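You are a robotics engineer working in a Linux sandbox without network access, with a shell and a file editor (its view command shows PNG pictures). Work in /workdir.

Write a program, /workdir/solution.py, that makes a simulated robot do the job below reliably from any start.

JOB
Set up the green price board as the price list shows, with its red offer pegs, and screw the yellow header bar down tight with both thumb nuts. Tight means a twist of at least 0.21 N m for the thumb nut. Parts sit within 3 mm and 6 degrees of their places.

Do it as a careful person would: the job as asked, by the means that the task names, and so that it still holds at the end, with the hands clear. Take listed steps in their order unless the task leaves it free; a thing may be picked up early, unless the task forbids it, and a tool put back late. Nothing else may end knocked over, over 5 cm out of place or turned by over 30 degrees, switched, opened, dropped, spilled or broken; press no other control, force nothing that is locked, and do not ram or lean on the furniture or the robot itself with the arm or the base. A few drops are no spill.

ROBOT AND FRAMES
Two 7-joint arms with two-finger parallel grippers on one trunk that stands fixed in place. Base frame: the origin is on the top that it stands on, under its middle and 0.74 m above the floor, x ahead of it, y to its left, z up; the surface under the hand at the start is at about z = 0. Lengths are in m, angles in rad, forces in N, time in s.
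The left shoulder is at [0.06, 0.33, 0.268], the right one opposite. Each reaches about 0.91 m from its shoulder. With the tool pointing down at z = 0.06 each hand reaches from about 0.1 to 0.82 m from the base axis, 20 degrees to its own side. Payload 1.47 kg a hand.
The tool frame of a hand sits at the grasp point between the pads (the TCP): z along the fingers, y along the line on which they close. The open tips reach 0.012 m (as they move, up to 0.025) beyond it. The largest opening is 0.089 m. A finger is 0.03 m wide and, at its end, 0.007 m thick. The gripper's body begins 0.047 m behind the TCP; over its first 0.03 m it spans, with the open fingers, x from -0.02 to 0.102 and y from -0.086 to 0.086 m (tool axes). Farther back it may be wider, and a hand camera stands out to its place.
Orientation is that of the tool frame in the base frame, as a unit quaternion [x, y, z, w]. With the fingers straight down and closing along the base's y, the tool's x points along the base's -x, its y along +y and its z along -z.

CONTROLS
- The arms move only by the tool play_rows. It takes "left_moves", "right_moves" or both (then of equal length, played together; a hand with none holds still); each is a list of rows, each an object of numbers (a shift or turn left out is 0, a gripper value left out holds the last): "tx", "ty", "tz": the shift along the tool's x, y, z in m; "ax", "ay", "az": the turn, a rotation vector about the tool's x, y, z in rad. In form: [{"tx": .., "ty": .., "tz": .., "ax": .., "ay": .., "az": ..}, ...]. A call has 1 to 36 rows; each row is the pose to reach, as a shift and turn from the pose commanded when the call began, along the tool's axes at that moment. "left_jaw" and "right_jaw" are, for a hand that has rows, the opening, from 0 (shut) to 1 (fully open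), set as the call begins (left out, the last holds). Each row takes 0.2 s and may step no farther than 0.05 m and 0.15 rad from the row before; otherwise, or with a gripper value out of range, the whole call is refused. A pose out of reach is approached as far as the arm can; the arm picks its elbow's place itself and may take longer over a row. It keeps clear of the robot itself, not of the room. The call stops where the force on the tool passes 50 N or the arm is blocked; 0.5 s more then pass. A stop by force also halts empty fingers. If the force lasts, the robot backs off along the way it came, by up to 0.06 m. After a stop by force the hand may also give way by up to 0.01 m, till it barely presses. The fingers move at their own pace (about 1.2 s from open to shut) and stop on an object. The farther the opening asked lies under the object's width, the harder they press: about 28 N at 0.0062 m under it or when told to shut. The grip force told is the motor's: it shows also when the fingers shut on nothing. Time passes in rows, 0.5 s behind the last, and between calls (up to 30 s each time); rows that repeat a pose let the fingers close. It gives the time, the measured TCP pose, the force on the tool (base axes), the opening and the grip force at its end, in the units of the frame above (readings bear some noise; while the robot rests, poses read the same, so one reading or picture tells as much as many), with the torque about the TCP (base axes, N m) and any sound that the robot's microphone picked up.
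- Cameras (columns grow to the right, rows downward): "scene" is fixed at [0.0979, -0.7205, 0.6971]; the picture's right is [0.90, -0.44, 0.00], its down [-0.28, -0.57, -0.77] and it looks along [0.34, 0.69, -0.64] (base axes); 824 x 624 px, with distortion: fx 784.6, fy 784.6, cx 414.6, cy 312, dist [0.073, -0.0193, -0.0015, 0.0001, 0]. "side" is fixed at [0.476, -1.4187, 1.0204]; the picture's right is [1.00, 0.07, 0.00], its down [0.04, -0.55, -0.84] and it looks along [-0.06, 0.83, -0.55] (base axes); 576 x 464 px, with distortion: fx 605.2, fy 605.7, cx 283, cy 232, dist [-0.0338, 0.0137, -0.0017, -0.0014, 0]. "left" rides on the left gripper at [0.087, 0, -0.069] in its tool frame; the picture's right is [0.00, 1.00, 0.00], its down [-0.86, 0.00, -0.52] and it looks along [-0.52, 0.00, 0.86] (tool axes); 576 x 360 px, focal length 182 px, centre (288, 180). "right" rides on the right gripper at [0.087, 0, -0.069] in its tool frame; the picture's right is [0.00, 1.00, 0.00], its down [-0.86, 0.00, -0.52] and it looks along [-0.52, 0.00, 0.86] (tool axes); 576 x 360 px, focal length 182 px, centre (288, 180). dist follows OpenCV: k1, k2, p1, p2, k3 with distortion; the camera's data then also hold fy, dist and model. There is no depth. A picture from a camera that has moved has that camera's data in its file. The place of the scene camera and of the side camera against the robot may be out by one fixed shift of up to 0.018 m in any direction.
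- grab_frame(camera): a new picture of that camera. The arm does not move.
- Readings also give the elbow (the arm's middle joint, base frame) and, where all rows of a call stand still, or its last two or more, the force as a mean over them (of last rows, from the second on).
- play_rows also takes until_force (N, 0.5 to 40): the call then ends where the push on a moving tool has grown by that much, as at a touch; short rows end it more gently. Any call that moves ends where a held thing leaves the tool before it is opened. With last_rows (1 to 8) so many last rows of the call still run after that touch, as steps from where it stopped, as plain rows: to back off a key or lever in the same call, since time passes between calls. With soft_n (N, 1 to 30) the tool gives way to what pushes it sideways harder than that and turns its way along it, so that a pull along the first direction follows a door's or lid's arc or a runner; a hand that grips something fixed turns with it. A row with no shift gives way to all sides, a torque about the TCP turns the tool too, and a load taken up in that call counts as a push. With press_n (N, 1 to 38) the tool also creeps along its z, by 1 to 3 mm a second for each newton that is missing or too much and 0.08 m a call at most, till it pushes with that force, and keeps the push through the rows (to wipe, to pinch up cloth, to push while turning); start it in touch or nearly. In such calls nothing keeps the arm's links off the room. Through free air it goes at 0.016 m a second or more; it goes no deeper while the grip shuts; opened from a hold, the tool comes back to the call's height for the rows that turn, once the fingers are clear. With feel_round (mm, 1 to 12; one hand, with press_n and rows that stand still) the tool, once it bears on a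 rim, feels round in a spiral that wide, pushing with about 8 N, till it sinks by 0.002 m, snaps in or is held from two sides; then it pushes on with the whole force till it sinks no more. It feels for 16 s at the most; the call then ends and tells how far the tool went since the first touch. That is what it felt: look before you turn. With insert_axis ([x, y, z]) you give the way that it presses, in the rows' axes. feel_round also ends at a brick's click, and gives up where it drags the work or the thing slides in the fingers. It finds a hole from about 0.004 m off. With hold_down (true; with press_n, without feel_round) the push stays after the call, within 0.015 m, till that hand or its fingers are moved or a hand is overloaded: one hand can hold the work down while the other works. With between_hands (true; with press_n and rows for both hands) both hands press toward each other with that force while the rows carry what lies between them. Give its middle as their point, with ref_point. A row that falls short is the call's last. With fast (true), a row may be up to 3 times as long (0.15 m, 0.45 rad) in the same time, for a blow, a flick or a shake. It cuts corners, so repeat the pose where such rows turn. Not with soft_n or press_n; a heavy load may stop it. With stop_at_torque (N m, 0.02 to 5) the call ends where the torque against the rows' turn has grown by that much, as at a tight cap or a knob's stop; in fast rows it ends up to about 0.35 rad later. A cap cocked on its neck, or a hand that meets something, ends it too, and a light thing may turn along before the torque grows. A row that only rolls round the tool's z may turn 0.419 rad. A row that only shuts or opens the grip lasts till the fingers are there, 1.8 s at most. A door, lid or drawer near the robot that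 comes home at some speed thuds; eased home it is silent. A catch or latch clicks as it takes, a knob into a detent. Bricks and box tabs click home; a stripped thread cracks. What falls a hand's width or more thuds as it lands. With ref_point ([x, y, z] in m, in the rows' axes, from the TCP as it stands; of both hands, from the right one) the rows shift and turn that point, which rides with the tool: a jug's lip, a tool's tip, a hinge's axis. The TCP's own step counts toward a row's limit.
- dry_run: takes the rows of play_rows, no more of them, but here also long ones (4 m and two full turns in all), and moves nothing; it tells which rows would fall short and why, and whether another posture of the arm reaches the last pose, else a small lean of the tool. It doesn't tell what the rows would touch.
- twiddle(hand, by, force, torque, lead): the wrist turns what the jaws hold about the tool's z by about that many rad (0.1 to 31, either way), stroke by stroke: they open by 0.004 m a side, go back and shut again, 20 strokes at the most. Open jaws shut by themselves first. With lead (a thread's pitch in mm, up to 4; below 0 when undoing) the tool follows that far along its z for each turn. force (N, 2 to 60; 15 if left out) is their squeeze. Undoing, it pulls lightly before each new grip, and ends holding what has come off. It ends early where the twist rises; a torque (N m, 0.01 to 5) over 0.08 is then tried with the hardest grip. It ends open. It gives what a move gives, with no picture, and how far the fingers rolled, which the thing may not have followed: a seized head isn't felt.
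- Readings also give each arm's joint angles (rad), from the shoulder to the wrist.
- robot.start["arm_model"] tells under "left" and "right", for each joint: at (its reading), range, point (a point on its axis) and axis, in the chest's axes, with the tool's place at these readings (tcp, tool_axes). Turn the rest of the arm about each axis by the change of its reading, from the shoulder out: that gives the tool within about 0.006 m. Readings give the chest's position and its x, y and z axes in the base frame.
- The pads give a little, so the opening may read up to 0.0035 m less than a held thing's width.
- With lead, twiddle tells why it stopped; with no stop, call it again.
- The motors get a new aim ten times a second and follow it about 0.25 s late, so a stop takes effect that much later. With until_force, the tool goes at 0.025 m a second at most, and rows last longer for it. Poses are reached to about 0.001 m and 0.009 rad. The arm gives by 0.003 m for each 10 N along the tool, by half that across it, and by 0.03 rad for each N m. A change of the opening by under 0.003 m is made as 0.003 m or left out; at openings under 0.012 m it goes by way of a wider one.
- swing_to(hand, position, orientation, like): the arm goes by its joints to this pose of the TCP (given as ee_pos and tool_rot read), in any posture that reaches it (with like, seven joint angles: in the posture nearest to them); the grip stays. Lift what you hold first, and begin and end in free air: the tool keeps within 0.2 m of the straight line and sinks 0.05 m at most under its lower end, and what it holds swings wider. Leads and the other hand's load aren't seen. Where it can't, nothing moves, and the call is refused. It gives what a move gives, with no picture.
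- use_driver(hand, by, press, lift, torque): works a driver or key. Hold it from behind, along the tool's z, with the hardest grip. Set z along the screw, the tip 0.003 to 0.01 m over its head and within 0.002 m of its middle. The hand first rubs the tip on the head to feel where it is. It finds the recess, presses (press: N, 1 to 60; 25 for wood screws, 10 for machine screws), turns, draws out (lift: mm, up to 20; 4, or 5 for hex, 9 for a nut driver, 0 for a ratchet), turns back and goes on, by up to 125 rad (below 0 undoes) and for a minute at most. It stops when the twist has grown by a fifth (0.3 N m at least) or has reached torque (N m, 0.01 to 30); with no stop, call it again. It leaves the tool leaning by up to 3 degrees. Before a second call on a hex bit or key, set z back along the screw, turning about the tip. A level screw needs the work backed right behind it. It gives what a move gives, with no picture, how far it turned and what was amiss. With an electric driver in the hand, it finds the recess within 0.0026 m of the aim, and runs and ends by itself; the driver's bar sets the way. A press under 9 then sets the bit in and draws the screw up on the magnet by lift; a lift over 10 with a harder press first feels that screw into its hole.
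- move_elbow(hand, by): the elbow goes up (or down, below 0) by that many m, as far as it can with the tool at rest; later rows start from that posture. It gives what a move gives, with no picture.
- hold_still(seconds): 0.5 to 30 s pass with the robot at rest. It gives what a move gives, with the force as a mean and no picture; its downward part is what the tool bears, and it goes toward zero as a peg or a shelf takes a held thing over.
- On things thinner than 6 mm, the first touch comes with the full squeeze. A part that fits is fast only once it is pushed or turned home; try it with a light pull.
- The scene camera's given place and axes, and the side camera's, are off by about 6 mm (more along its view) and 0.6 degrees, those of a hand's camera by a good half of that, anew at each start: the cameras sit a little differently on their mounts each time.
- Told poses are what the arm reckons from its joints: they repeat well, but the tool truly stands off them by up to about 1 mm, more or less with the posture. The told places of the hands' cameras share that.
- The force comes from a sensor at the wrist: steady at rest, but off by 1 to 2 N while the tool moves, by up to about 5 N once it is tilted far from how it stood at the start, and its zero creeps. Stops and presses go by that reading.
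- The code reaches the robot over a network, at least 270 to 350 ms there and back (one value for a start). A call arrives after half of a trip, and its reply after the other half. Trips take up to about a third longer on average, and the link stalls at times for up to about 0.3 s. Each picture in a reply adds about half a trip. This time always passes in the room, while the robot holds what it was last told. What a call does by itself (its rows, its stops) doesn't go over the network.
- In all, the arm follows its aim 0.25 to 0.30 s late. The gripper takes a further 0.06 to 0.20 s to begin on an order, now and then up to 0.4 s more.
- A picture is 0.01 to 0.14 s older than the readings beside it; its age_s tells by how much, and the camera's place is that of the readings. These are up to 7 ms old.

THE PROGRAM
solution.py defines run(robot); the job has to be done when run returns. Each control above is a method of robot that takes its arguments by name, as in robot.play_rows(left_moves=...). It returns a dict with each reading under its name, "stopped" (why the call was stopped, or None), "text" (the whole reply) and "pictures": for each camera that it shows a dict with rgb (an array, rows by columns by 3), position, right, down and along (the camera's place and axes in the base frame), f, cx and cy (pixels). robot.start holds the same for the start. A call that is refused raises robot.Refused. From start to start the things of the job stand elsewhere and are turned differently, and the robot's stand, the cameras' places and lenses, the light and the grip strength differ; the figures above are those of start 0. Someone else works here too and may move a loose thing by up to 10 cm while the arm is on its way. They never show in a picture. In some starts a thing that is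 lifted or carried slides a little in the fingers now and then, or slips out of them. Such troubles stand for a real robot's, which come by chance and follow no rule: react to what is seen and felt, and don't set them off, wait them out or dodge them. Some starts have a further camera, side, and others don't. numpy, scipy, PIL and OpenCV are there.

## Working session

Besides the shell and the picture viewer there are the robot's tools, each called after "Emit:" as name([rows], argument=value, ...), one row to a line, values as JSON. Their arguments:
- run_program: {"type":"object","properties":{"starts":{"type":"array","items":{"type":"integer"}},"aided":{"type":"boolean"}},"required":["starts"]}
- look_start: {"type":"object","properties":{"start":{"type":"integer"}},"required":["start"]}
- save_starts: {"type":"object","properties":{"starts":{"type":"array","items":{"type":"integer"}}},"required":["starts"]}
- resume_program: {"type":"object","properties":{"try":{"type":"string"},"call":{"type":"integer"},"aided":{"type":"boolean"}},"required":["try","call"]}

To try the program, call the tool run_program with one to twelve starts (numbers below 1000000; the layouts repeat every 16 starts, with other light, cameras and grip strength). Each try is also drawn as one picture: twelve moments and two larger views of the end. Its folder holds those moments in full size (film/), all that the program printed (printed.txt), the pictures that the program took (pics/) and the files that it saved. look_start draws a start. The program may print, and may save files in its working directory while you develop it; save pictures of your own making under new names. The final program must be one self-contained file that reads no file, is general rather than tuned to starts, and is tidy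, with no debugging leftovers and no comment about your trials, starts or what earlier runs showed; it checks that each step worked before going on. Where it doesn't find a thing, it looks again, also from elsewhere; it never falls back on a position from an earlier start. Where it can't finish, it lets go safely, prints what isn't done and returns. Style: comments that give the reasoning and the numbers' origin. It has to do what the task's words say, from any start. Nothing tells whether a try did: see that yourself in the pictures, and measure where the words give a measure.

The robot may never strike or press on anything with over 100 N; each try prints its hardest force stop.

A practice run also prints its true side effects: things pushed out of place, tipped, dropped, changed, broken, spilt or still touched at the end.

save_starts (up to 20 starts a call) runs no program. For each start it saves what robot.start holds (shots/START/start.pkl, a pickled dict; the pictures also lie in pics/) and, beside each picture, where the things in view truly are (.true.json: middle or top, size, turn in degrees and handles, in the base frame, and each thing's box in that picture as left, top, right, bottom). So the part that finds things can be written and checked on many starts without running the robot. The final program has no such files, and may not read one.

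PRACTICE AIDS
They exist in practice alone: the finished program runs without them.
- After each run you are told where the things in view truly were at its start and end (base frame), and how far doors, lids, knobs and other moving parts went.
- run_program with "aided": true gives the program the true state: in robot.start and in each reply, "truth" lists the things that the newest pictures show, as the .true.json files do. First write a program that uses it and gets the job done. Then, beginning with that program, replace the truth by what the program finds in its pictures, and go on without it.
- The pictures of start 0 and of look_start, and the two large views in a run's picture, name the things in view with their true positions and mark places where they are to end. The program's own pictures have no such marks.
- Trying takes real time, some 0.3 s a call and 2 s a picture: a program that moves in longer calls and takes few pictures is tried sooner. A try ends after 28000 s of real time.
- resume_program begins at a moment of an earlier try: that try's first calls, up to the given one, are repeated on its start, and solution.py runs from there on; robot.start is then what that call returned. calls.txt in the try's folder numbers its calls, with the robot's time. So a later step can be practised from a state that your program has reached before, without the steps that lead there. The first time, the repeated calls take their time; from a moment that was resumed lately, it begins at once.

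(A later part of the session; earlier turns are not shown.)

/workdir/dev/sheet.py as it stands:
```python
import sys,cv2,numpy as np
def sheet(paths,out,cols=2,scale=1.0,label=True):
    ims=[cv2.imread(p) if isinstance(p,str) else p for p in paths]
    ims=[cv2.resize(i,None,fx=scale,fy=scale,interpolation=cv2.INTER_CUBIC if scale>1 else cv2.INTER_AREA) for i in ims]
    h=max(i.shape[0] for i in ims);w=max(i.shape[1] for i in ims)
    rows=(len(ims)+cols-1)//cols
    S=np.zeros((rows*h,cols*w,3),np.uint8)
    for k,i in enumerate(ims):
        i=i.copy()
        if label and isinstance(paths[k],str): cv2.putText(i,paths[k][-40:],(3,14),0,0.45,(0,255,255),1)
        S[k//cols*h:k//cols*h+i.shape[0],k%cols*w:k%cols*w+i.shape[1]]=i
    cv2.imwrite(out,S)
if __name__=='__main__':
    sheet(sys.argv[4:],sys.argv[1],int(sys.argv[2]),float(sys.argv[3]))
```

View /workdir/view/a.png

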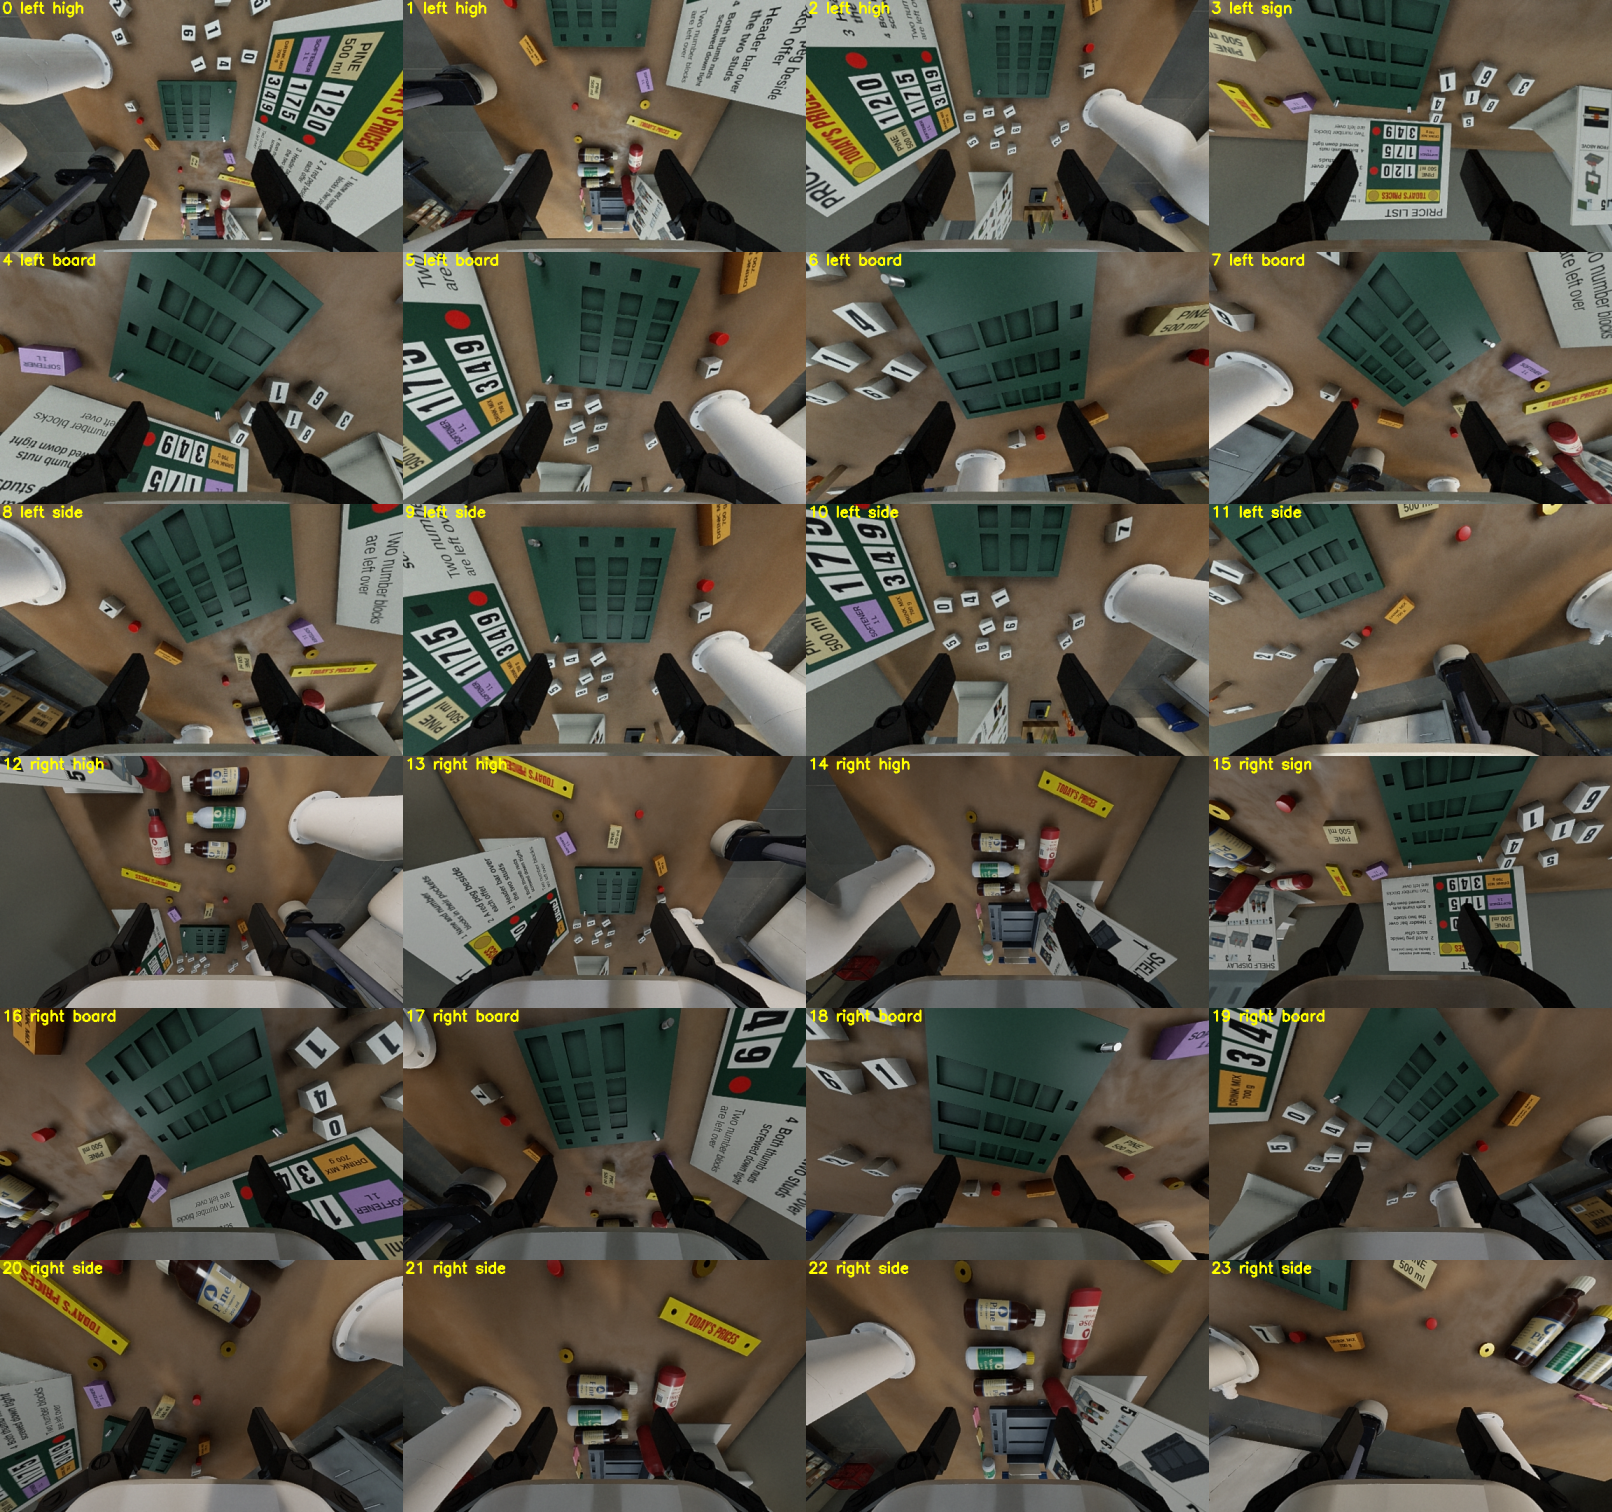

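```bash
cd /workdir && ls && wc -l src/* dev/* && cat src/10_geometry.py src/20_things.py
```

```text
dev
pics
runs
shots
solution.py
src
start0
view
   86 src/10_geometry.py
  145 src/20_things.py
  196 src/30_view.py
  165 src/50_arm.py
   32 dev/explib.py
   26 dev/explib2.py
   20 dev/geo.py
   91 dev/head.py
   29 dev/kin.py
   37 dev/lib.py
   58 dev/m2.py
   31 dev/m3.py
   17 dev/m4.py
   32 dev/m5.py
   31 dev/m_board.py
   22 dev/m_parts.py
   41 dev/meas.py
   14 dev/sheet.py
    7 dev/showpics.py
  119 dev/t_phys.py
 1199 total
import itertools
from collections import namedtuple

import cv2
import numpy as np
from scipy import ndimage
from scipy.spatial.transform import Rotation

MM = 0.001
inv = np.linalg.inv


class Trouble(Exception):
    """A step did not work out."""


# --------------------------------------------------------------------------------------
# Poses are 4 x 4 matrices. A thing's own frame has its origin in the middle of its foot,
# x along the way its print reads, y toward the top of the print, and z up.
# --------------------------------------------------------------------------------------

def frame(position=(0, 0, 0), turn=(0, 0, 0)):
    pose = np.eye(4)
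    pose[:3, :3] = Rotation.from_rotvec(turn).as_matrix()
    pose[:3, 3] = position
    return pose


def flat(x, y, z=0.0, yaw=0.0):
    return frame((x, y, z), (0, 0, yaw))


def tool_pose(x, y, z, yaw, tilt=0.0):
    """Fingers down, the camera looking along yaw; tilt below 0 lifts its gaze."""
    return flat(x, y, z, yaw) @ np.diag([-1.0, 1, -1, 1]) @ frame(turn=(0, tilt, 0))


def lifted(pose, height):
    return frame((0, 0, height)) @ pose


def place(pose, points):
    return np.asarray(points) @ pose[:3, :3].T + pose[:3, 3]


def turn_of(pose):
    return Rotation.from_matrix(pose[..., :3, :3]).as_rotvec()


def yaw_of(pose):
    return np.arctan2(-pose[0, 1], pose[1, 1])


def wrap(angle):
    return (angle + np.pi) % (2 * np.pi) - np.pi


def length(vectors):
    return np.linalg.norm(vectors, axis=-1)


def unit(vectors):
    return vectors / np.maximum(length(vectors), 1e-12)[..., None]


def gap(a, b):
    """Distance and angle between two poses."""
    step = inv(a) @ b
    return length(step[:3, 3]), length(turn_of(step))


def line(a, b, step=0.02):
    """Poses on the straight way from a to b, without a."""
    move = inv(a) @ b
    distance, angle = gap(a, b)
    count = int(max(distance / step, angle / 0.14)) + 1
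    return np.array([a @ frame(move[:3, 3] * t, turn_of(move) * t)
                     for t in np.arange(1, count + 1) / count])


def grid(*axes):
    return np.stack(np.meshgrid(*axes, indexing="ij"), -1)


def box_corners(xs, ys, zs):
    return grid(xs, ys, zs).reshape(-1, 3)


# --------------------------------------------------------------------------------------
# The things of the job. Sizes come from fitting these shapes to close pictures of them.
# --------------------------------------------------------------------------------------

UP = np.array([0.0, 0.0, 1.0])


def oblong(x, y, z, width, depth):
    return np.array([(x + a * width / 2, y + b * depth / 2, z)
                     for a, b in ((-1, -1), (1, -1), (1, 1), (-1, 1))])


def circle(x, y, z, radius, count=24):
    angles = np.arange(count) * 2 * np.pi / count
    return np.stack([x + radius * np.cos(angles), y + radius * np.sin(angles), np.full(count, z)], 1)


def rim(corners):
    """Edges (start, end, normal on either side, smooth) of a figure on a level face."""
    return [(a, b, UP, UP, False) for a, b in zip(corners, np.roll(corners, -1, 0))]


def prism(foot, top, smooth=False):
    """Edges of a prism; the upright ones of a smooth prism show only where it turns away."""
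    lid = unit(np.cross(top[1] - top[0], top[2] - top[1]))
    sides = unit(np.cross(np.roll(foot, -1, 0) - foot, UP))
    edges = []
    for i in range(len(foot)):
        edges += [(top[i - 1], top[i], lid, sides[i - 1], False),
                  (foot[i - 1], foot[i], -UP, sides[i - 1], False),
                  (foot[i], top[i], sides[i - 1], sides[i], smooth)]
    return edges


class Shape:
    """A size in mm, and points spread along the edges that a picture can show."""

    def __init__(self, size, edges, spacing=2.0):
        self.size = np.array(size) * MM
        rows = []
        for a, b, one, other, smooth in edges:
            count = max(1, int(length(b - a) / spacing))
            rows += [np.r_[(a + t * (b - a)) * MM, unit(b - a), one, other, smooth]
                     for t in (np.arange(count) + 1) / (count + 1)]
        self.points, self.along, self.one, self.other, smooth = np.split(np.array(rows), [3, 6, 9, 12], 1)
        self.smooth = smooth[:, 0] > 0

    def showing(self, eye, silhouette=False):
        one, other = (((eye - self.points) * normal).sum(1) > 0 for normal in (self.one, self.other))
        return np.where(self.smooth | silhouette, one != other, one | other)


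def wedge(width):
    foot = oblong(0, 0, 0, width, 30)
    return Shape((width, 30, 32), prism(foot, foot + np.outer([20, 20, 32, 32], UP)))


ROWS, NAME_X, DIGIT_X, PEG_X = (22, -30, -82), -62, (-12, 19, 50), 83
STUDS = ((-80, 87), (80, 87))
BOARD_TOP, POCKET_FLOOR, STUD_TOP = 18 * MM, 11 * MM, 45 * MM
POCKETS = [oblong(x, y, 18, width, depth) for y in ROWS for x, width, depth in
           [(NAME_X, 57.3, 31.2), (PEG_X, 13, 13)] + [(x, 27.3, 31.2) for x in DIGIT_X]]
BOARD = Shape((200, 218, 18), prism(oblong(0, 0, 0, 200, 218), oblong(0, 0, 18, 200, 218))
              + sum(map(rim, POCKETS), []), spacing=4)
STUD = Shape((8, 8, 27), prism(circle(0, 0, 10, 4), circle(0, 0, 26, 4), True))
NUMBER, NAME = wedge(26), wedge(56)
PEG = Shape((19, 19, 24), prism(circle(0, 0, 7.5, 9.5), circle(0, 0, 24, 9.5), True))
NUT = Shape((28, 28, 16), prism(circle(0, 0, 3.5, 13.75), circle(0, 0, 16, 13.75), True)
            + rim(circle(0, 0, 16, 4, 12)))
BAR = Shape((196, 30, 12), prism(oblong(0, 0, 0, 196, 30), oblong(0, 0, 12, 196, 30))
            + sum((rim(circle(x, 0, 12, 4.6, 16)) for x, _ in STUDS), []), spacing=3)

# The price list leans back by 30 degrees. On its sheet, x runs to the right from the middle
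# and y up from the foot; the picture of the board has three rows of tiles and a header.
LEAN = frame(turn=(np.radians(60), 0, 0))
LIST_ROWS, LIST_NAME_X, LIST_DIGIT_X, LIST_PEG_X = (161, 101.8, 42.6), -142, (-85.2, -50, -14.8), 22.5
LIST_PANEL, LIST_HEADER = oblong(-71.5, 135.5, 0, 227, 247), oblong(-71.5, 232.5, 0, 220, 35)
LIST_TILES = [oblong(x, y, 0, width, 41.5) for y in LIST_ROWS for x, width in
              [(LIST_NAME_X, 64)] + [(x, 31.3) for x in LIST_DIGIT_X]]
SHEET = Shape((420, 302, 4), sum(map(rim, LIST_TILES + [LIST_PANEL]), []), spacing=6)

# A box that takes up room: the pose of its middle, and half its size.
Box = namedtuple("Box", "pose half")


class Thing:
    def __init__(self, label, shape, pose, score=1.0):
        self.label, self.shape, self.pose, self.score = label, shape, pose, score

    def box(self):
        return Box(self.pose @ frame(UP * self.shape.size[2] / 2), self.shape.size / 2)

    def middle(self):
        return self.box().pose[:3, 3]


def sheet_box(sheet):
    return Box(sheet @ frame((0, SHEET.size[1] / 2, -SHEET.size[2] / 2)), SHEET.size / 2)


def distance_to(box, points):
    """Distance of points from a box; below 0 inside it."""
    beyond = np.abs(place(inv(box.pose), points)) - box.half
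    return length(np.maximum(beyond, 0)) + np.minimum(beyond.max(-1), 0)


def hull_of(box, margin=0.0):
    return place(box.pose, box_corners(*np.outer(box.half + margin, (-1, 1))))


# --------------------------------------------------------------------------------------
# The hand, in the tool's frame, as measured in pictures taken by the other hand
# --------------------------------------------------------------------------------------

FULL_OPENING = 0.089


def tip_reach(opening):
    """The fingers swing on 55 mm links: their tips reach 25 mm beyond the TCP, and 12 mm when open."""
    return np.sqrt(0.055 ** 2 - (opening / 2 - 0.009) ** 2) - 0.0299


def finger_boxes(opening):
    """Tip, shank and knuckle of both fingers, each as its ranges in x, y and z."""
    tip, pad = tip_reach(opening), opening / 2
    parts = [(0.015, 0.0, 0.007, 0.0, 0.009), (0.015, 0.0, 0.013, 0.009, 0.045),
             (0.013, 0.0, 0.030, 0.045, 0.060), (0.008, 0.0, 0.050, 0.058, 0.095)]
    return [((-x, x), (side * (pad + inner), side * (pad + outer)), (tip - low, tip - high))
            for side in (-1, 1) for x, inner, outer, low, high in parts]


def hand_points(opening):
    """Points on the fingers, the body, the camera and the box opposite to it."""
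    points = []
    for index, (xs, ys, zs) in enumerate(finger_boxes(opening)):
        across, up = ((7, 2), (7, 4), (3, 2), (2, 3))[index % 4]
        points.append(box_corners(np.linspace(*xs, across), ys, np.linspace(*zs, up)))
    points += [box_corners((-0.02, 0.02), (-0.04, 0, 0.04), [-0.047]),
               box_corners((-0.034, 0.034), (-0.052, 0, 0.052), (-0.062, -0.11)),
               box_corners((0.074, 0.09), (-0.014, 0.014), [-0.06]),
               box_corners([0.106], (-0.014, 0.014), (-0.075, -0.1)),
               box_corners([-0.06], (-0.017, 0.017), (-0.08, -0.13))]
    return np.vstack(points)
```

```bash
cd /workdir && cat src/30_view.py src/50_arm.py dev/lib.py /tmp/t.py
```

```text
# --------------------------------------------------------------------------------------
# Pictures, and fitting shapes to their edges
# --------------------------------------------------------------------------------------

class View:
    """A picture from a hand camera."""

    def __init__(self, picture, tool, opening):
        self.rgb = picture["rgb"].astype(np.float32)
        self.grey = self.rgb @ np.float32([0.35, 0.5, 0.15])
        self.focal, self.centre = picture["f"], np.array([picture["cx"], picture["cy"]]) - 0.5
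        self.told = frame(picture["position"])
        axes = np.array([picture["right"], picture["down"], picture["along"]]).T
        self.told[:3, :3] = Rotation.from_matrix(axes).as_matrix()
        self.tool, self.opening, self.blurs = tool, opening, {}
        self.correct(np.eye(4))

    def correct(self, correction):
        """Put the camera where it truly sits, and mark the pixels that the hand itself covers."""
        self.camera = self.told @ correction
        self.eye = self.camera[:3, 3]
        self.hand = np.zeros(self.grey.shape, np.uint8)
        body = ((-0.034, 0.034), (-0.052, 0.052), (-0.052, -0.062))
        for ranges in finger_boxes(self.opening) + [body]:
            self.paint(self.hand, place(self.tool, box_corners(*ranges)))
        self.hand = cv2.dilate(self.hand, np.ones((7, 7), np.uint8))

    def project(self, points):
        seen = place(inv(self.camera), points)
        uv = seen[..., :2] / np.maximum(seen[..., 2:], 1e-4) * self.focal + self.centre
        return np.clip(uv, -3e4, 3e4).astype(np.float32)

    def paint(self, mask, corners, value=1):
        """Fill in the picture of a convex body, cut off where it runs behind the camera."""
        depth = place(inv(self.camera), corners)[:, 2] - 0.015
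        points = list(corners[depth > 0])
        for i, j in zip(*np.nonzero((depth[:, None] > 0) & (depth[None] < 0))):
            points.append(corners[i] + (corners[j] - corners[i]) * depth[i] / (depth[i] - depth[j]))
        if points:
            cv2.fillConvexPoly(mask, cv2.convexHull(self.project(points).round().astype(np.int32)), value)

    def open_pixels(self, boxes=()):
        """1 where neither the hand nor one of the boxes is in the way."""
        mask = 1 - self.hand
        for box in boxes:
            self.paint(mask, hull_of(box, 2 * MM), 0)
        return cv2.copyMakeBorder(mask[3:-3, 3:-3], 3, 3, 3, 3, cv2.BORDER_CONSTANT, value=0)

    def sample(self, image, points, how=cv2.INTER_LINEAR):
        return pixels(image, self.project(points), how)

    def smooth(self, cell, point):
        """The grey picture, blurred to suit samples that lie a cell apart near the point."""
        sigma = max(0.25, round(1.6 * cell * self.focal / length(point - self.eye)) / 4)
        if sigma not in self.blurs:
            self.blurs[sigma] = cv2.GaussianBlur(self.grey, (0, 0), sigma)
        return self.blurs[sigma]

    def colours(self):
        """Greenness, redness and yellowness of each pixel, about -1 to 1 whatever the brightness."""
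        r, g, b = np.moveaxis(cv2.GaussianBlur(self.rgb, (0, 0), 0.8), 2, 0)
        return (g - r) / (g + r + 12), (r - np.maximum(g, b)) / (r + 20), (np.minimum(r, g) - b) / (g + 20)


def pixels(image, uv, how=cv2.INTER_LINEAR):
    """Values of an image at any array of places; 0 outside of it."""
    count = uv.size // 2
    sheet = np.zeros((count // 1024 + 1, 1024, 2), np.float32)
    sheet.reshape(-1, 2)[:count] = uv.reshape(-1, 2)
    values = cv2.remap(image, sheet, None, how)
    return values.reshape(-1, *image.shape[2:])[:count].reshape(uv.shape[:-1] + image.shape[2:])


def nearest_edges(view, points, along, reach):
    """For points on a shape's edges: the best colour step within reach (px) across each edge."""
    uv = view.project(points)
    tangent = unit(view.project(points + MM * along) - uv)
    normal = tangent[:, ::-1] * (1, -1)
    offsets = np.arange(-reach - 1, reach + 1.01, 0.25)
    spots = uv[:, None] + normal[:, None] * offsets[:, None]
    profile = sum(pixels(view.rgb, spots + shift * tangent[:, None], cv2.INTER_CUBIC) for shift in (-1, 0, 1)) / 3
    step = length(profile[:, 4:] - profile[:, :-4])
    before, here, after, offsets = step[:, :-2], step[:, 1:-1], step[:, 2:], offsets[3:-3]
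    merit = np.where((here >= before) & (here > after), here * np.exp(-0.5 * (offsets / reach) ** 2), 0)
    best = np.arange(len(uv)), merit.argmax(1)
    between = (before - after)[best] / np.minimum((before - 2 * here + after)[best], -1e-6)
    shift = offsets[best[1]] + 0.125 * np.clip(between, -1, 1)
    return uv + normal * shift[:, None], normal, np.where(merit[best] > 0, here[best], 0)


Fit = namedtuple("Fit", "pose support count correction")

# How far a fit may be expected to move: shifts (m) and turns (rad) in the thing's own frame.
ON_TABLE = (0.01, 0.01, 1e-6, 1e-6, 1e-6, 0.1)
ROUND_ON_TABLE = (0.01, 0.01, 1e-6, 1e-6, 1e-6, 1e-6)
FIXED = (1e-6,) * 6


def fit(views, shape, pose, freedom, reaches, blockers=(), mount=FIXED):
    """Move a shape, and the camera on its mount if that is set free, onto the pictures' edges.

    The search narrows through the reaches (px); while they are wide it goes by the
    silhouette alone, which is hard to mistake. support is the share of edges found in place.
    """
    stiffness = 1 / np.r_[freedom, mount] ** 2
    moved, correction = np.zeros(12), np.eye(4)
    masks = [view.open_pixels(blockers) for view in views]
    cameras = [view.camera for view in views]
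    for reach in reaches:
        found, count = [], 0
        for view, mask, camera in zip(views, masks, cameras):
            view.camera = camera @ correction
            eye = place(inv(pose), view.camera[:3, 3])
            use = shape.showing(eye, reach > 4) & (view.sample(mask, place(pose, shape.points), 0) > 0)
            if use.any():
                points = shape.points[use]
                uv, normal, strength = nearest_edges(view, place(pose, points),
                                                     shape.along[use] @ pose[:3, :3].T, reach)
                # Grain makes steps of about 3 grey levels.
                good = strength > 4
                found.append((view, camera, points[good], uv[good], normal[good]))
                count += use.sum()
            view.camera = camera
        if count < 8:
            return Fit(pose, 0.0, count, correction)
        for _ in range(3):
            misses, rates = [], []
            for view, camera, points, uv, normal in found:
                to_camera = inv(camera @ correction) @ pose
                seen = place(to_camera, points)
                slope = seen[:, :2] / seen[:, 2:]
                misses.append(((uv - slope * view.focal - view.centre) * normal).sum(1))
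                pull = np.c_[normal, -(slope * normal).sum(1)] * view.focal / seen[:, 2:]
                own = pull @ to_camera[:3, :3]
                rates.append(np.hstack([own, np.cross(points, own), -pull, -np.cross(seen, pull)]))
            miss, rate = np.concatenate(misses), np.vstack(rates)
            spread = max(0.4, reach / 3)
            weight = 1 / (spread ** 2 + miss ** 2)
            step = np.linalg.solve((rate.T * weight) @ rate + np.diag(stiffness),
                                   (rate.T * weight) @ miss - stiffness * moved)
            moved += step
            pose = pose @ frame(step[:3], step[3:6])
            correction = correction @ frame(step[6:9], step[9:])
    return Fit(pose, (np.abs(miss) < 0.7).sum() / count, count, correction)


# --------------------------------------------------------------------------------------
# Finding the price list and the board, the two green things
# --------------------------------------------------------------------------------------

def search_green(views, masks, points, weights, ranges, steps):
    """The x, y and yaw at which the points with a weight above 0 fall on green and the others don't."""
    maps = [np.clip((view.colours()[0] - 0.03) / 0.05, -1, 1) * mask for view, mask in zip(views, masks)]
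    steps = np.array(steps)
    for _ in range(4):
        trials = grid(*[np.arange(low, high, step) for (low, high), step in zip(ranges, steps)])
        scores = np.zeros(trials.shape[:3])
        for k, yaw in enumerate(trials[0, 0, :, 2]):
            spots = (trials[:, :, k] * (1, 1, 0))[:, :, None] + place(flat(0, 0, 0, yaw), points)
            scores[:, :, k] = sum(view.sample(green, spots, 0) for view, green in zip(views, maps)) @ weights
        x, y, yaw = best = trials[np.unravel_index(scores.argmax(), scores.shape)]
        ranges, steps = np.c_[best - 2 * steps, best + 2.1 * steps], steps / 2
    return flat(x, y, 0, yaw), scores.max()


def within(corners, points):
    return ((points >= corners.min(0)) & (points <= corners.max(0)))[:, :2].all(1)


def find_sheet(views):
    """The price list's sheet, anywhere on the table in front and facing the robot; or None."""
    points = box_corners(np.linspace(-200, 100, 18), np.linspace(20, 280, 14), [0.0])
    green = within(LIST_PANEL, points) & ~np.any([within(tile, points) for tile in LIST_TILES + [LIST_HEADER]], 0)
    weights = np.where(green, 1 / green.sum(), -1 / (~green).sum())
    foot, score = search_green(views, [view.open_pixels() for view in views], place(LEAN, points * MM), weights,
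                               [(0.3, 0.8), (-0.4, 0.45), (-2.2, -0.9)], (0.014, 0.014, 0.1))
    return foot @ LEAN if score > 1 else None


def find_board(views, blockers):
    """The board's place, up to quarter turns; or None."""
    points = box_corners(np.linspace(-126, 126, 8), np.linspace(-126, 126, 8), [18.0])
    green = np.abs(points).max(1) < 100
    weights = np.where(green, 1 / green.sum(), -1 / (~green).sum())
    pose, score = search_green(views, [view.open_pixels(blockers) for view in views], points * MM, weights,
                               [(0.1, 0.65), (-0.4, 0.45), (0, np.pi / 2)], (0.014, 0.014, 0.13))
    return pose if score > 1 else None


def fit_board(views, rough, blockers, mount=FIXED):
    """Of the four ways round, the one whose pockets match."""
    fits = [fit(views, BOARD, rough @ flat(0, 0, 0, quarter * np.pi / 2), ON_TABLE,
                (14, 9, 5, 3, 2, 1.2), blockers, mount) for quarter in range(4)]
    return max(fits, key=lambda each: each.support)


# --------------------------------------------------------------------------------------
# The arms
# --------------------------------------------------------------------------------------

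class Arm:
    """One arm: its kinematics, the room that it takes up, and its moves."""

    def __init__(self, robot, side):
        self.robot, self.side, self.reading = robot, side, robot.start
        model = robot.start["arm_model"][side]
        chest = frame(robot.start["chest position"])
        chest[:3, :3] = np.array(robot.start["chest axes"]).T
        self.zero, self.limits = np.array(model["at"]), np.array(model["range"])
        self.points = place(chest, model["point"])
        self.axes = unit(np.array(model["axis"]) @ chest[:3, :3].T)
        self.tool = frame(model["tcp"])
        self.tool[:3, :3] = Rotation.from_matrix(np.array(model["tool_axes"]).T).as_matrix()
        self.tool = chest @ self.tool
        self.base = self.points[0, :2]
        self.sign = np.sign(self.base[1])
        self.aim = self.measured()

    def read(self, name):
        return self.reading[f"{self.side}_{name}"]

    def measured(self):
        return frame(self.read("ee_pos"), Rotation.from_quat(self.read("tool_rot")).as_rotvec())

    def joints(self):
        return np.array(self.read("joint angles"))

    def forward(self, angles):
        """Tool poses, joint points and joint axes for rows of joint angles."""
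        moved = np.tile(np.eye(4), (len(angles), 1, 1))
        points, axes = [], []
        for point, axis, angle in zip(self.points, self.axes, (angles - self.zero).T):
            points.append(moved[:, :3, :3] @ point + moved[:, :3, 3])
            axes.append(moved[:, :3, :3] @ axis)
            joint = np.tile(np.eye(4), (len(angles), 1, 1))
            joint[:, :3, :3] = Rotation.from_rotvec(angle[:, None] * axis).as_matrix()
            joint[:, :3, 3] = point - joint[:, :3, :3] @ point
            moved = moved @ joint
        return moved @ self.tool, np.stack(points, 1), np.stack(axes, 1)

    def bearing(self, poses):
        offset = poses[..., :2, 3] - self.base
        return np.arctan2(offset[..., 1], offset[..., 0])

    def inverse(self, poses):
        """Joint angles with the elbow right above the arm's line, and their room to the limits."""
        angles = np.tile([0.0, 0.1, 0.0, 2.1, 0.0, 1.0, 0.0], (len(poses), 1))
        angles[:, 0] = self.axes[0, 2] * wrap(self.bearing(poses)
                                              - self.bearing(self.forward(angles[:1])[0]))
        tools, _, axes = self.forward(angles)
        roll = np.arctan2(-poses[:, 0, 1], poses[:, 1, 1]) - np.arctan2(-tools[:, 0, 1], tools[:, 1, 1])
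        angles[:, 6] = np.sign(axes[:, 6, 2]) * roll
        free = [0, 1, 3, 4, 5, 6]
        for _ in range(25):
            tools, points, axes = self.forward(angles)
            turn = turn_of(poses[:, :3, :3] @ tools[:, :3, :3].transpose(0, 2, 1))
            error = np.hstack([poses[:, :3, 3] - tools[:, :3, 3], 0.3 * turn])
            if length(error).max() < 0.5 * MM:
                break
            rates = np.concatenate([np.cross(axes, tools[:, None, :3, 3] - points), 0.3 * axes], 2)[:, free]
            step = np.linalg.solve(rates @ rates.transpose(0, 2, 1) + 1e-4 * np.eye(6),
                                   rates @ error[..., None])[..., 0]
            angles[:, free] += step / np.maximum(1, np.abs(step).max(1, keepdims=True) / 0.4)
        angles[:, 6] = wrap(angles[:, 6])
        spare = np.minimum(angles - self.limits[:, 0], self.limits[:, 1] - angles)
        # Near the end of its last joint the arm swings its elbow aside, so that one keeps more.
        spare[:, 6] -= 0.15
        return angles, np.where(length(error) < MM, spare.min(1), -1.0)

    def balls(self, angles):
        """Balls (centres, radii) round the upper arm, forearm, wrist and gripper body.

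        The motor housings stand out to one side of the shoulder and the elbow; both sides
        are covered, since the two arms are not built as mirror images.
        """
        tools, points, axes = self.forward(angles)
        shoulder, elbow, wrist, flange = points[:, 0], points[:, 3], points[:, 4], points[:, 6]
        down = tools[:, :3, 2]
        centres = [shoulder + side * 0.07 * axes[:, 1] for side in (-1, 1)]
        centres += [shoulder + t * (elbow - shoulder) for t in (0.35, 0.65)]
        centres += [elbow + side * 0.06 * axes[:, 3] for side in (-1, 1)]
        centres += [elbow + t * (wrist - elbow) for t in (0.25, 0.5, 0.75)]
        centres += [wrist + side * 0.04 * axes[:, 5] for side in (-1, 1)]
        centres += [flange + reach * down for reach in (-0.097, -0.05, 0.0, 0.04)]
        radii = [0.055] * 2 + [0.07] * 2 + [0.055] * 2 + [0.075, 0.06, 0.05] + [0.048] * 2 + [0.05] * 4
        return np.stack(centres, 1), np.array(radii)

    def sweep(self, start, roll, goal):
        """Poses from start to goal, round the arm's own column, turning the way the wrist can.

        roll is the last joint's angle at the start.
        """
        ends = []
        for pose in (start, goal):
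            yaw = yaw_of(pose)
            ends.append([length(pose[:2, 3] - self.base), self.bearing(pose), pose[2, 3], yaw,
                         *turn_of(inv(tool_pose(0, 0, 0, yaw)) @ pose)])
        first, change = np.array(ends[0]), np.diff(ends, axis=0)[0]
        angles, _ = self.inverse(goal[None])
        rough = change[1] + np.sign(self.forward(angles)[2][0, 6, 2]) * (angles[0, 6] - roll)
        change[3] = rough + wrap(change[3] - rough)
        way = length([change[0], change[1] * max(ends[0][0], ends[1][0]), change[2]])
        count = int(max(way / 0.035, (abs(change[3]) + length(change[4:])) / 0.14)) + 1
        poses = []
        for t in np.arange(1, count + 1) / count:
            radius, bearing, z, yaw, *lean = first + t * change
            x, y = self.base + radius * np.array([np.cos(bearing), np.sin(bearing)])
            poses.append(tool_pose(x, y, z, yaw) @ frame(turn=lean))
        return np.array(poses)

    def rows(self, poses):
        steps = inv(self.aim) @ poses
        return [dict(zip(("tx", "ty", "tz", "ax", "ay", "az"), map(float, row)))
                for row in np.hstack([steps[:, :3, 3], turn_of(steps)])]

    def play(self, rows, goal, opening=None, **options):
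        """Play rows that end at goal, and keep track of the pose that is then commanded."""
        if opening is not None:
            options[f"{self.side}_jaw"] = min(1.0, opening / FULL_OPENING)
        self.reading = self.robot.play_rows(**{f"{self.side}_moves": rows}, **options)
        distance, angle = gap(goal, self.measured())
        # Poses are reached to about 1 mm and 0.009 rad; farther off, the aim itself has changed.
        if distance > 1.5 * MM or self.reading["stopped"] or "press_n" in options:
            goal = goal.copy()
            goal[:3, 3] = self.measured()[:3, 3]
        self.aim = self.measured() if angle > 0.012 else goal
        return distance < 4 * MM and angle < 0.04

    def follow(self, poses, **options):
        """Go through the poses; False where the tool was stopped or fell short."""
        # Twenty rows turn less than half a turn, so their rotation vectors do not wrap.
        for part in np.array_split(poses, -(-len(poses) // 20)):
            if not self.play(self.rows(part), part[-1], **options) or self.reading["stopped"]:
                return False
        return True

    def move(self, goal, step=0.02, **options):
        return self.follow(line(self.aim, goal, step), **options)

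    def stay(self, rows=1, **options):
        return self.follow(np.array([self.aim] * rows), **options)

    def set_opening(self, opening):
        self.stay(opening=opening)
        return self.read("opening")

    def can_follow(self, poses):
        """Ask the robot itself, which knows its own body, whether it reaches all the poses."""
        picked = poses[np.linspace(0, len(poses) - 1, min(len(poses), 20)).round().astype(int)]
        try:
            reply = self.robot.dry_run(**{f"{self.side}_moves": self.rows(picked)})
        except self.robot.Refused:
            return False
        return "fall short" not in reply["text"]

    def raise_elbow(self):
        """The collision model has the elbow right above the arm's line, its highest place."""
        if abs(self.joints()[2]) > 0.2:
            self.reading = self.robot.move_elbow(hand=self.side, by=0.3)
import sys,glob,pickle,time,json; sys.path.insert(0,'/workdir/dev')
from sheet import sheet as contact
exec(compile(''.join(open(f).read() for f in sorted(glob.glob('/workdir/src/[0-8]*.py'))),'sol','exec'))
np.set_printoptions(suppress=True,linewidth=200,precision=2)
def load(run):
    P=pickle.load(open(f'/workdir/runs/{run}/pics.pkl','rb')); vs=[]; T={}
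    for p in P:
        if p['cam'] not in('left','right'): continue
        if 'tool' not in p:
            r=p['read'];h=p['cam']; p['tool']=frame(r[h+'_ee_pos'],Rotation.from_quat(r[h+'_tool_rot']).as_rotvec()); p['opening']=r[h+'_opening']
        v=View(p,p['tool'],p['opening']); v.side=p['cam']; v.tag=p['tag']; vs.append(v)
        for t in p.get('truth') or []: T[(t['name'],tuple(t['centre']))]=t
    return vs,list(T.values())
def xyz(T): return np.r_[T[:3,3]*1000,np.degrees(yaw_of(T))]
def draw(v,items=(),scale=2,crop=None,mask=False):
    im=cv2.cvtColor(np.clip(v.rgb,0,255).astype(np.uint8),cv2.COLOR_RGB2BGR)
    if mask: im[cv2.morphologyEx(v.hand,cv2.MORPH_GRADIENT,np.ones((2,2),np.uint8))>0]=(0,255,0)
    im=cv2.resize(im,None,fx=scale,fy=scale,interpolation=cv2.INTER_CUBIC)
    for sh,T,*lab in items:
        P=place(T,sh.points[sh.showing(place(inv(T),v.eye))]); uv=((v.project(P)+.5)*scale-.5)
        for u in uv: cv2.circle(im,tuple((u*16).astype(int)),12,(255,0,255),-1,cv2.LINE_AA,4)
        if lab: cv2.putText(im,lab[0],tuple(uv.min(0).astype(int)),0,0.5,(0,255,255),1)
    if crop is not None:
        c=((v.project(crop[0])+.5)*scale).astype(int); r=crop[1]; im=cv2.copyMakeBorder(im,r,r,r,r,0)[max(c[1],0):c[1]+2*r,max(c[0],0):c[0]+2*r]
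    return im
def setup(run,verbose=False):
    vs,T=load(run); hi=[v for v in vs if v.tag=='high']; t=time.time()
    sh=find_sheet(hi); t1=time.time(); B=find_board(hi,[sheet_box(sh)]); t2=time.time()
    if verbose: print(run,'sheet',xyz(sh),'board',xyz(B),[(t['centre'],t['yaw']) for t in T if 'board' in t['name']],'%.1f %.1f'%(t1-t,t2-t1))
    for h in('left','right'):
        f=fit_board([v for v in vs if v.side==h and v.tag=='board'],B,[sheet_box(sh)],(0.005,)*3+(0.008,)*3)
        for v in vs:
            if v.side==h: v.correct(f.correction)
        if verbose: print('  ',h,xyz(f.pose),'%.2f'%f.support,f.count,f.correction[:3,3]*1000,turn_of(f.correction)*1000)
    g=fit(hi,SHEET,sh,(.01,.01,.01,.02,.05,.05),(4,4,3,2,1.2))
    if verbose: print('   sheet',xyz(g.pose),np.degrees(np.arccos(g.pose[2,2])),'%.2f'%g.support,g.count,'%.1f'%(time.time()-t2))
    return vs,T,g.pose,f.pose
from lib import *
ims=[]
for r in('017_start0','017_start1','017_start3','017_start10'):
    vs,T,sh,B=setup(r,True)
    ims+=[draw(vs[k],[(SHEET,sh),(BOARD,B)],1,mask=True) for k in(0,5,17)]
contact(ims,'view/a.png',3)
```

```bash
cd /workdir && sed -i '1i import sys; sys.path.insert(0,"/workdir/dev")' /tmp/t.py && python /tmp/t.py; cat dev/sheet.py; cat /tmp/body.py
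```

```text
017_start0 sheet [522.25  16.5    0.   -89.52] board [380.    27.     0.    89.38] [([0.387, 0.027, 0.023], 83.0)] 4.7 1.1
   left [379.01  31.14  -0.    85.09] 0.29 2238 [ 6.59 10.41 -1.89] [ 22.78 -15.44 -11.05]
   right [384.05  29.75  -0.    83.79] 0.43 2246 [ 0.87  8.5  -1.66] [ 18.56 -10.43   0.22]
   sheet [530.05  16.57  -1.4  -88.09] 60.39652527011107 0.60 1265 1.1
017_start1 sheet [522.25 196.75   0.   -88.09] board [357.25 182.75   0.    -0.  ] [([0.348, 0.188, 0.023], -90.0)] 5.7 1.2
   left [353.73 181.67  -0.   -90.65] 0.44 2230 [ 0.35  4.88 -3.08] [0.93 3.39 1.2 ]
   right [354.07 181.5   -0.   -90.15] 0.34 2301 [  0.06   3.23 -13.86] [-9.7   0.91 -0.55]
   sheet [525.93 204.14  -4.31 -90.72] 62.383404598270516 0.53 1041 1.3
017_start3 sheet [525.75 -32.5    0.   -88.81] board [264.5   14.75   0.    13.97] [([0.256, 0.015, 0.023], -78.0)] 4.2 1.0
   left [263.64  11.24  -0.   -78.87] 0.38 2303 [ -2.27   4.32 -10.01] [2.78 0.4  1.96]
   right [263.03  10.86  -0.   -77.97] 0.46 2259 [  0.57  -2.83 -11.08] [-23.93  -2.66  -0.12]
   sheet [526.43 -29.5   -2.06 -90.46] 60.776839819486355 0.49 1205 1.1
017_start10 sheet [515.25 -64.     0.   -87.38] board [355.5  -46.5    0.    87.52] [([0.346, -0.056, 0.023], -93.0)] 4.5 1.0
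   left [351.28 -43.88   0.    -2.6 ] 0.41 2235 [ 0.87 -2.19  3.9 ] [-6.09 -3.9  -1.42]
   right [350.86 -51.75  -0.   -92.46] 0.43 2280 [ 0.05  0.91 -7.25] [ 3.22 -1.48  4.12]
   sheet [516.38 -65.97  -4.02 -87.77] 60.26786895969722 0.68 1286 1.3
import sys,cv2,numpy as np
def sheet(paths,out,cols=2,scale=1.0,label=True):
    ims=[cv2.imread(p) if isinstance(p,str) else p for p in paths]
    ims=[cv2.resize(i,None,fx=scale,fy=scale,interpolation=cv2.INTER_CUBIC if scale>1 else cv2.INTER_AREA) for i in ims]
    h=max(i.shape[0] for i in ims);w=max(i.shape[1] for i in ims)
    rows=(len(ims)+cols-1)//cols
    S=np.zeros((rows*h,cols*w,3),np.uint8)
    for k,i in enumerate(ims):
        i=i.copy()
        if label and isinstance(paths[k],str): cv2.putText(i,paths[k][-40:],(3,14),0,0.45,(0,255,255),1)
        S[k//cols*h:k//cols*h+i.shape[0],k%cols*w:k%cols*w+i.shape[1]]=i
    cv2.imwrite(out,S)
if __name__=='__main__':
    sheet(sys.argv[4:],sys.argv[1],int(sys.argv[2]),float(sys.argv[3]))
import pickle
def run(robot):
    log=open('log.txt','w'); pics=[]
    arms=[Arm(robot,s) for s in('left','right')]
    def st(a,tag): print(tag,a.side,np.round(a.measured()[:3,3]-a.aim[:3,3],4),a.joints(),np.round(a.inverse(a.aim[None])[0][0],2),a.reading['clock'],[l for l in a.reading['text'].split('\n') if not l.startswith(('left_','right_','chest','clock','left joints','right joints'))],file=log,flush=True)
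    def go(a,goal,tag):
        path=a.sweep(a.aim,a.joints()[6],goal); q,sp=a.inverse(path)
        if sp.min()<0 and tag!='first': print('skip',tag,sp.min(),file=log); return False
        ok=a.follow(path); st(a,tag+str(ok)); 
        if abs(a.joints()[2])>0.2: a.raise_elbow(); st(a,'elbow')
        return ok
    def pic(a,tag):
        r=robot.grab_frame(camera=a.side); p=dict(r['pictures'][a.side]); p.update(cam=a.side,tag=tag,tool=a.measured(),opening=a.read('opening'),truth=r.get('truth')); pics.append(p)
    def park(a): go(a,tool_pose(0.06+0.17,a.sign*(0.33+0.17),0.35,a.sign*(np.pi/4-np.pi/2)),'park')
    B=[t for t in robot.start['truth'] if t['name']=='price board'][0]['centre']
    for a in arms:
        st(a,'start'); p=a.aim[:3,3]; s=np.sign(a.forward(a.joints()[None])[2][0,6,2])
        a.move(tool_pose(p[0]-0.03,p[1],0.35,yaw_of(a.aim)-s*np.sign(a.joints()[6])*0.7)); st(a,'first'); a.raise_elbow(); st(a,'elbow'); park(a)
    for a in arms:
        s=a.sign
        V=[('high',0.36,s*0.28,0.31,-s*1.57,0),('high',0.36,s*0.0,0.31,-s*1.57,0),('high',0.36,s*0.25,0.31,s*1.57,0),('sign',0.30,B[1]+s*0.06,0.2,0.15*s,-0.5)]
        V+=[('board',B[0]+0.03*np.cos(y),B[1]+0.03*np.sin(y),z,y,0) for y,z in((s*0.5,0.12),(s*1.7,0.16),(s*2.9,0.11),(-s*2.3,0.16))]
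        V+=[('side',0.30,s*0.15,0.17,-s*2.0,0),('side',0.34,s*0.2,0.18,s*1.57,0),('side',0.34,s*0.33,0.22,s*1.57,0),('side',0.2,s*0.05,0.2,s*2.8,0)]
        for tag,*v in V:
            if go(a,tool_pose(*v),tag): pic(a,tag)
        go(a,tool_pose(0.3,s*0.2,0.35,-s*1.57),'up'); park(a)
    pickle.dump(pics,open('pics.pkl','wb'))
```

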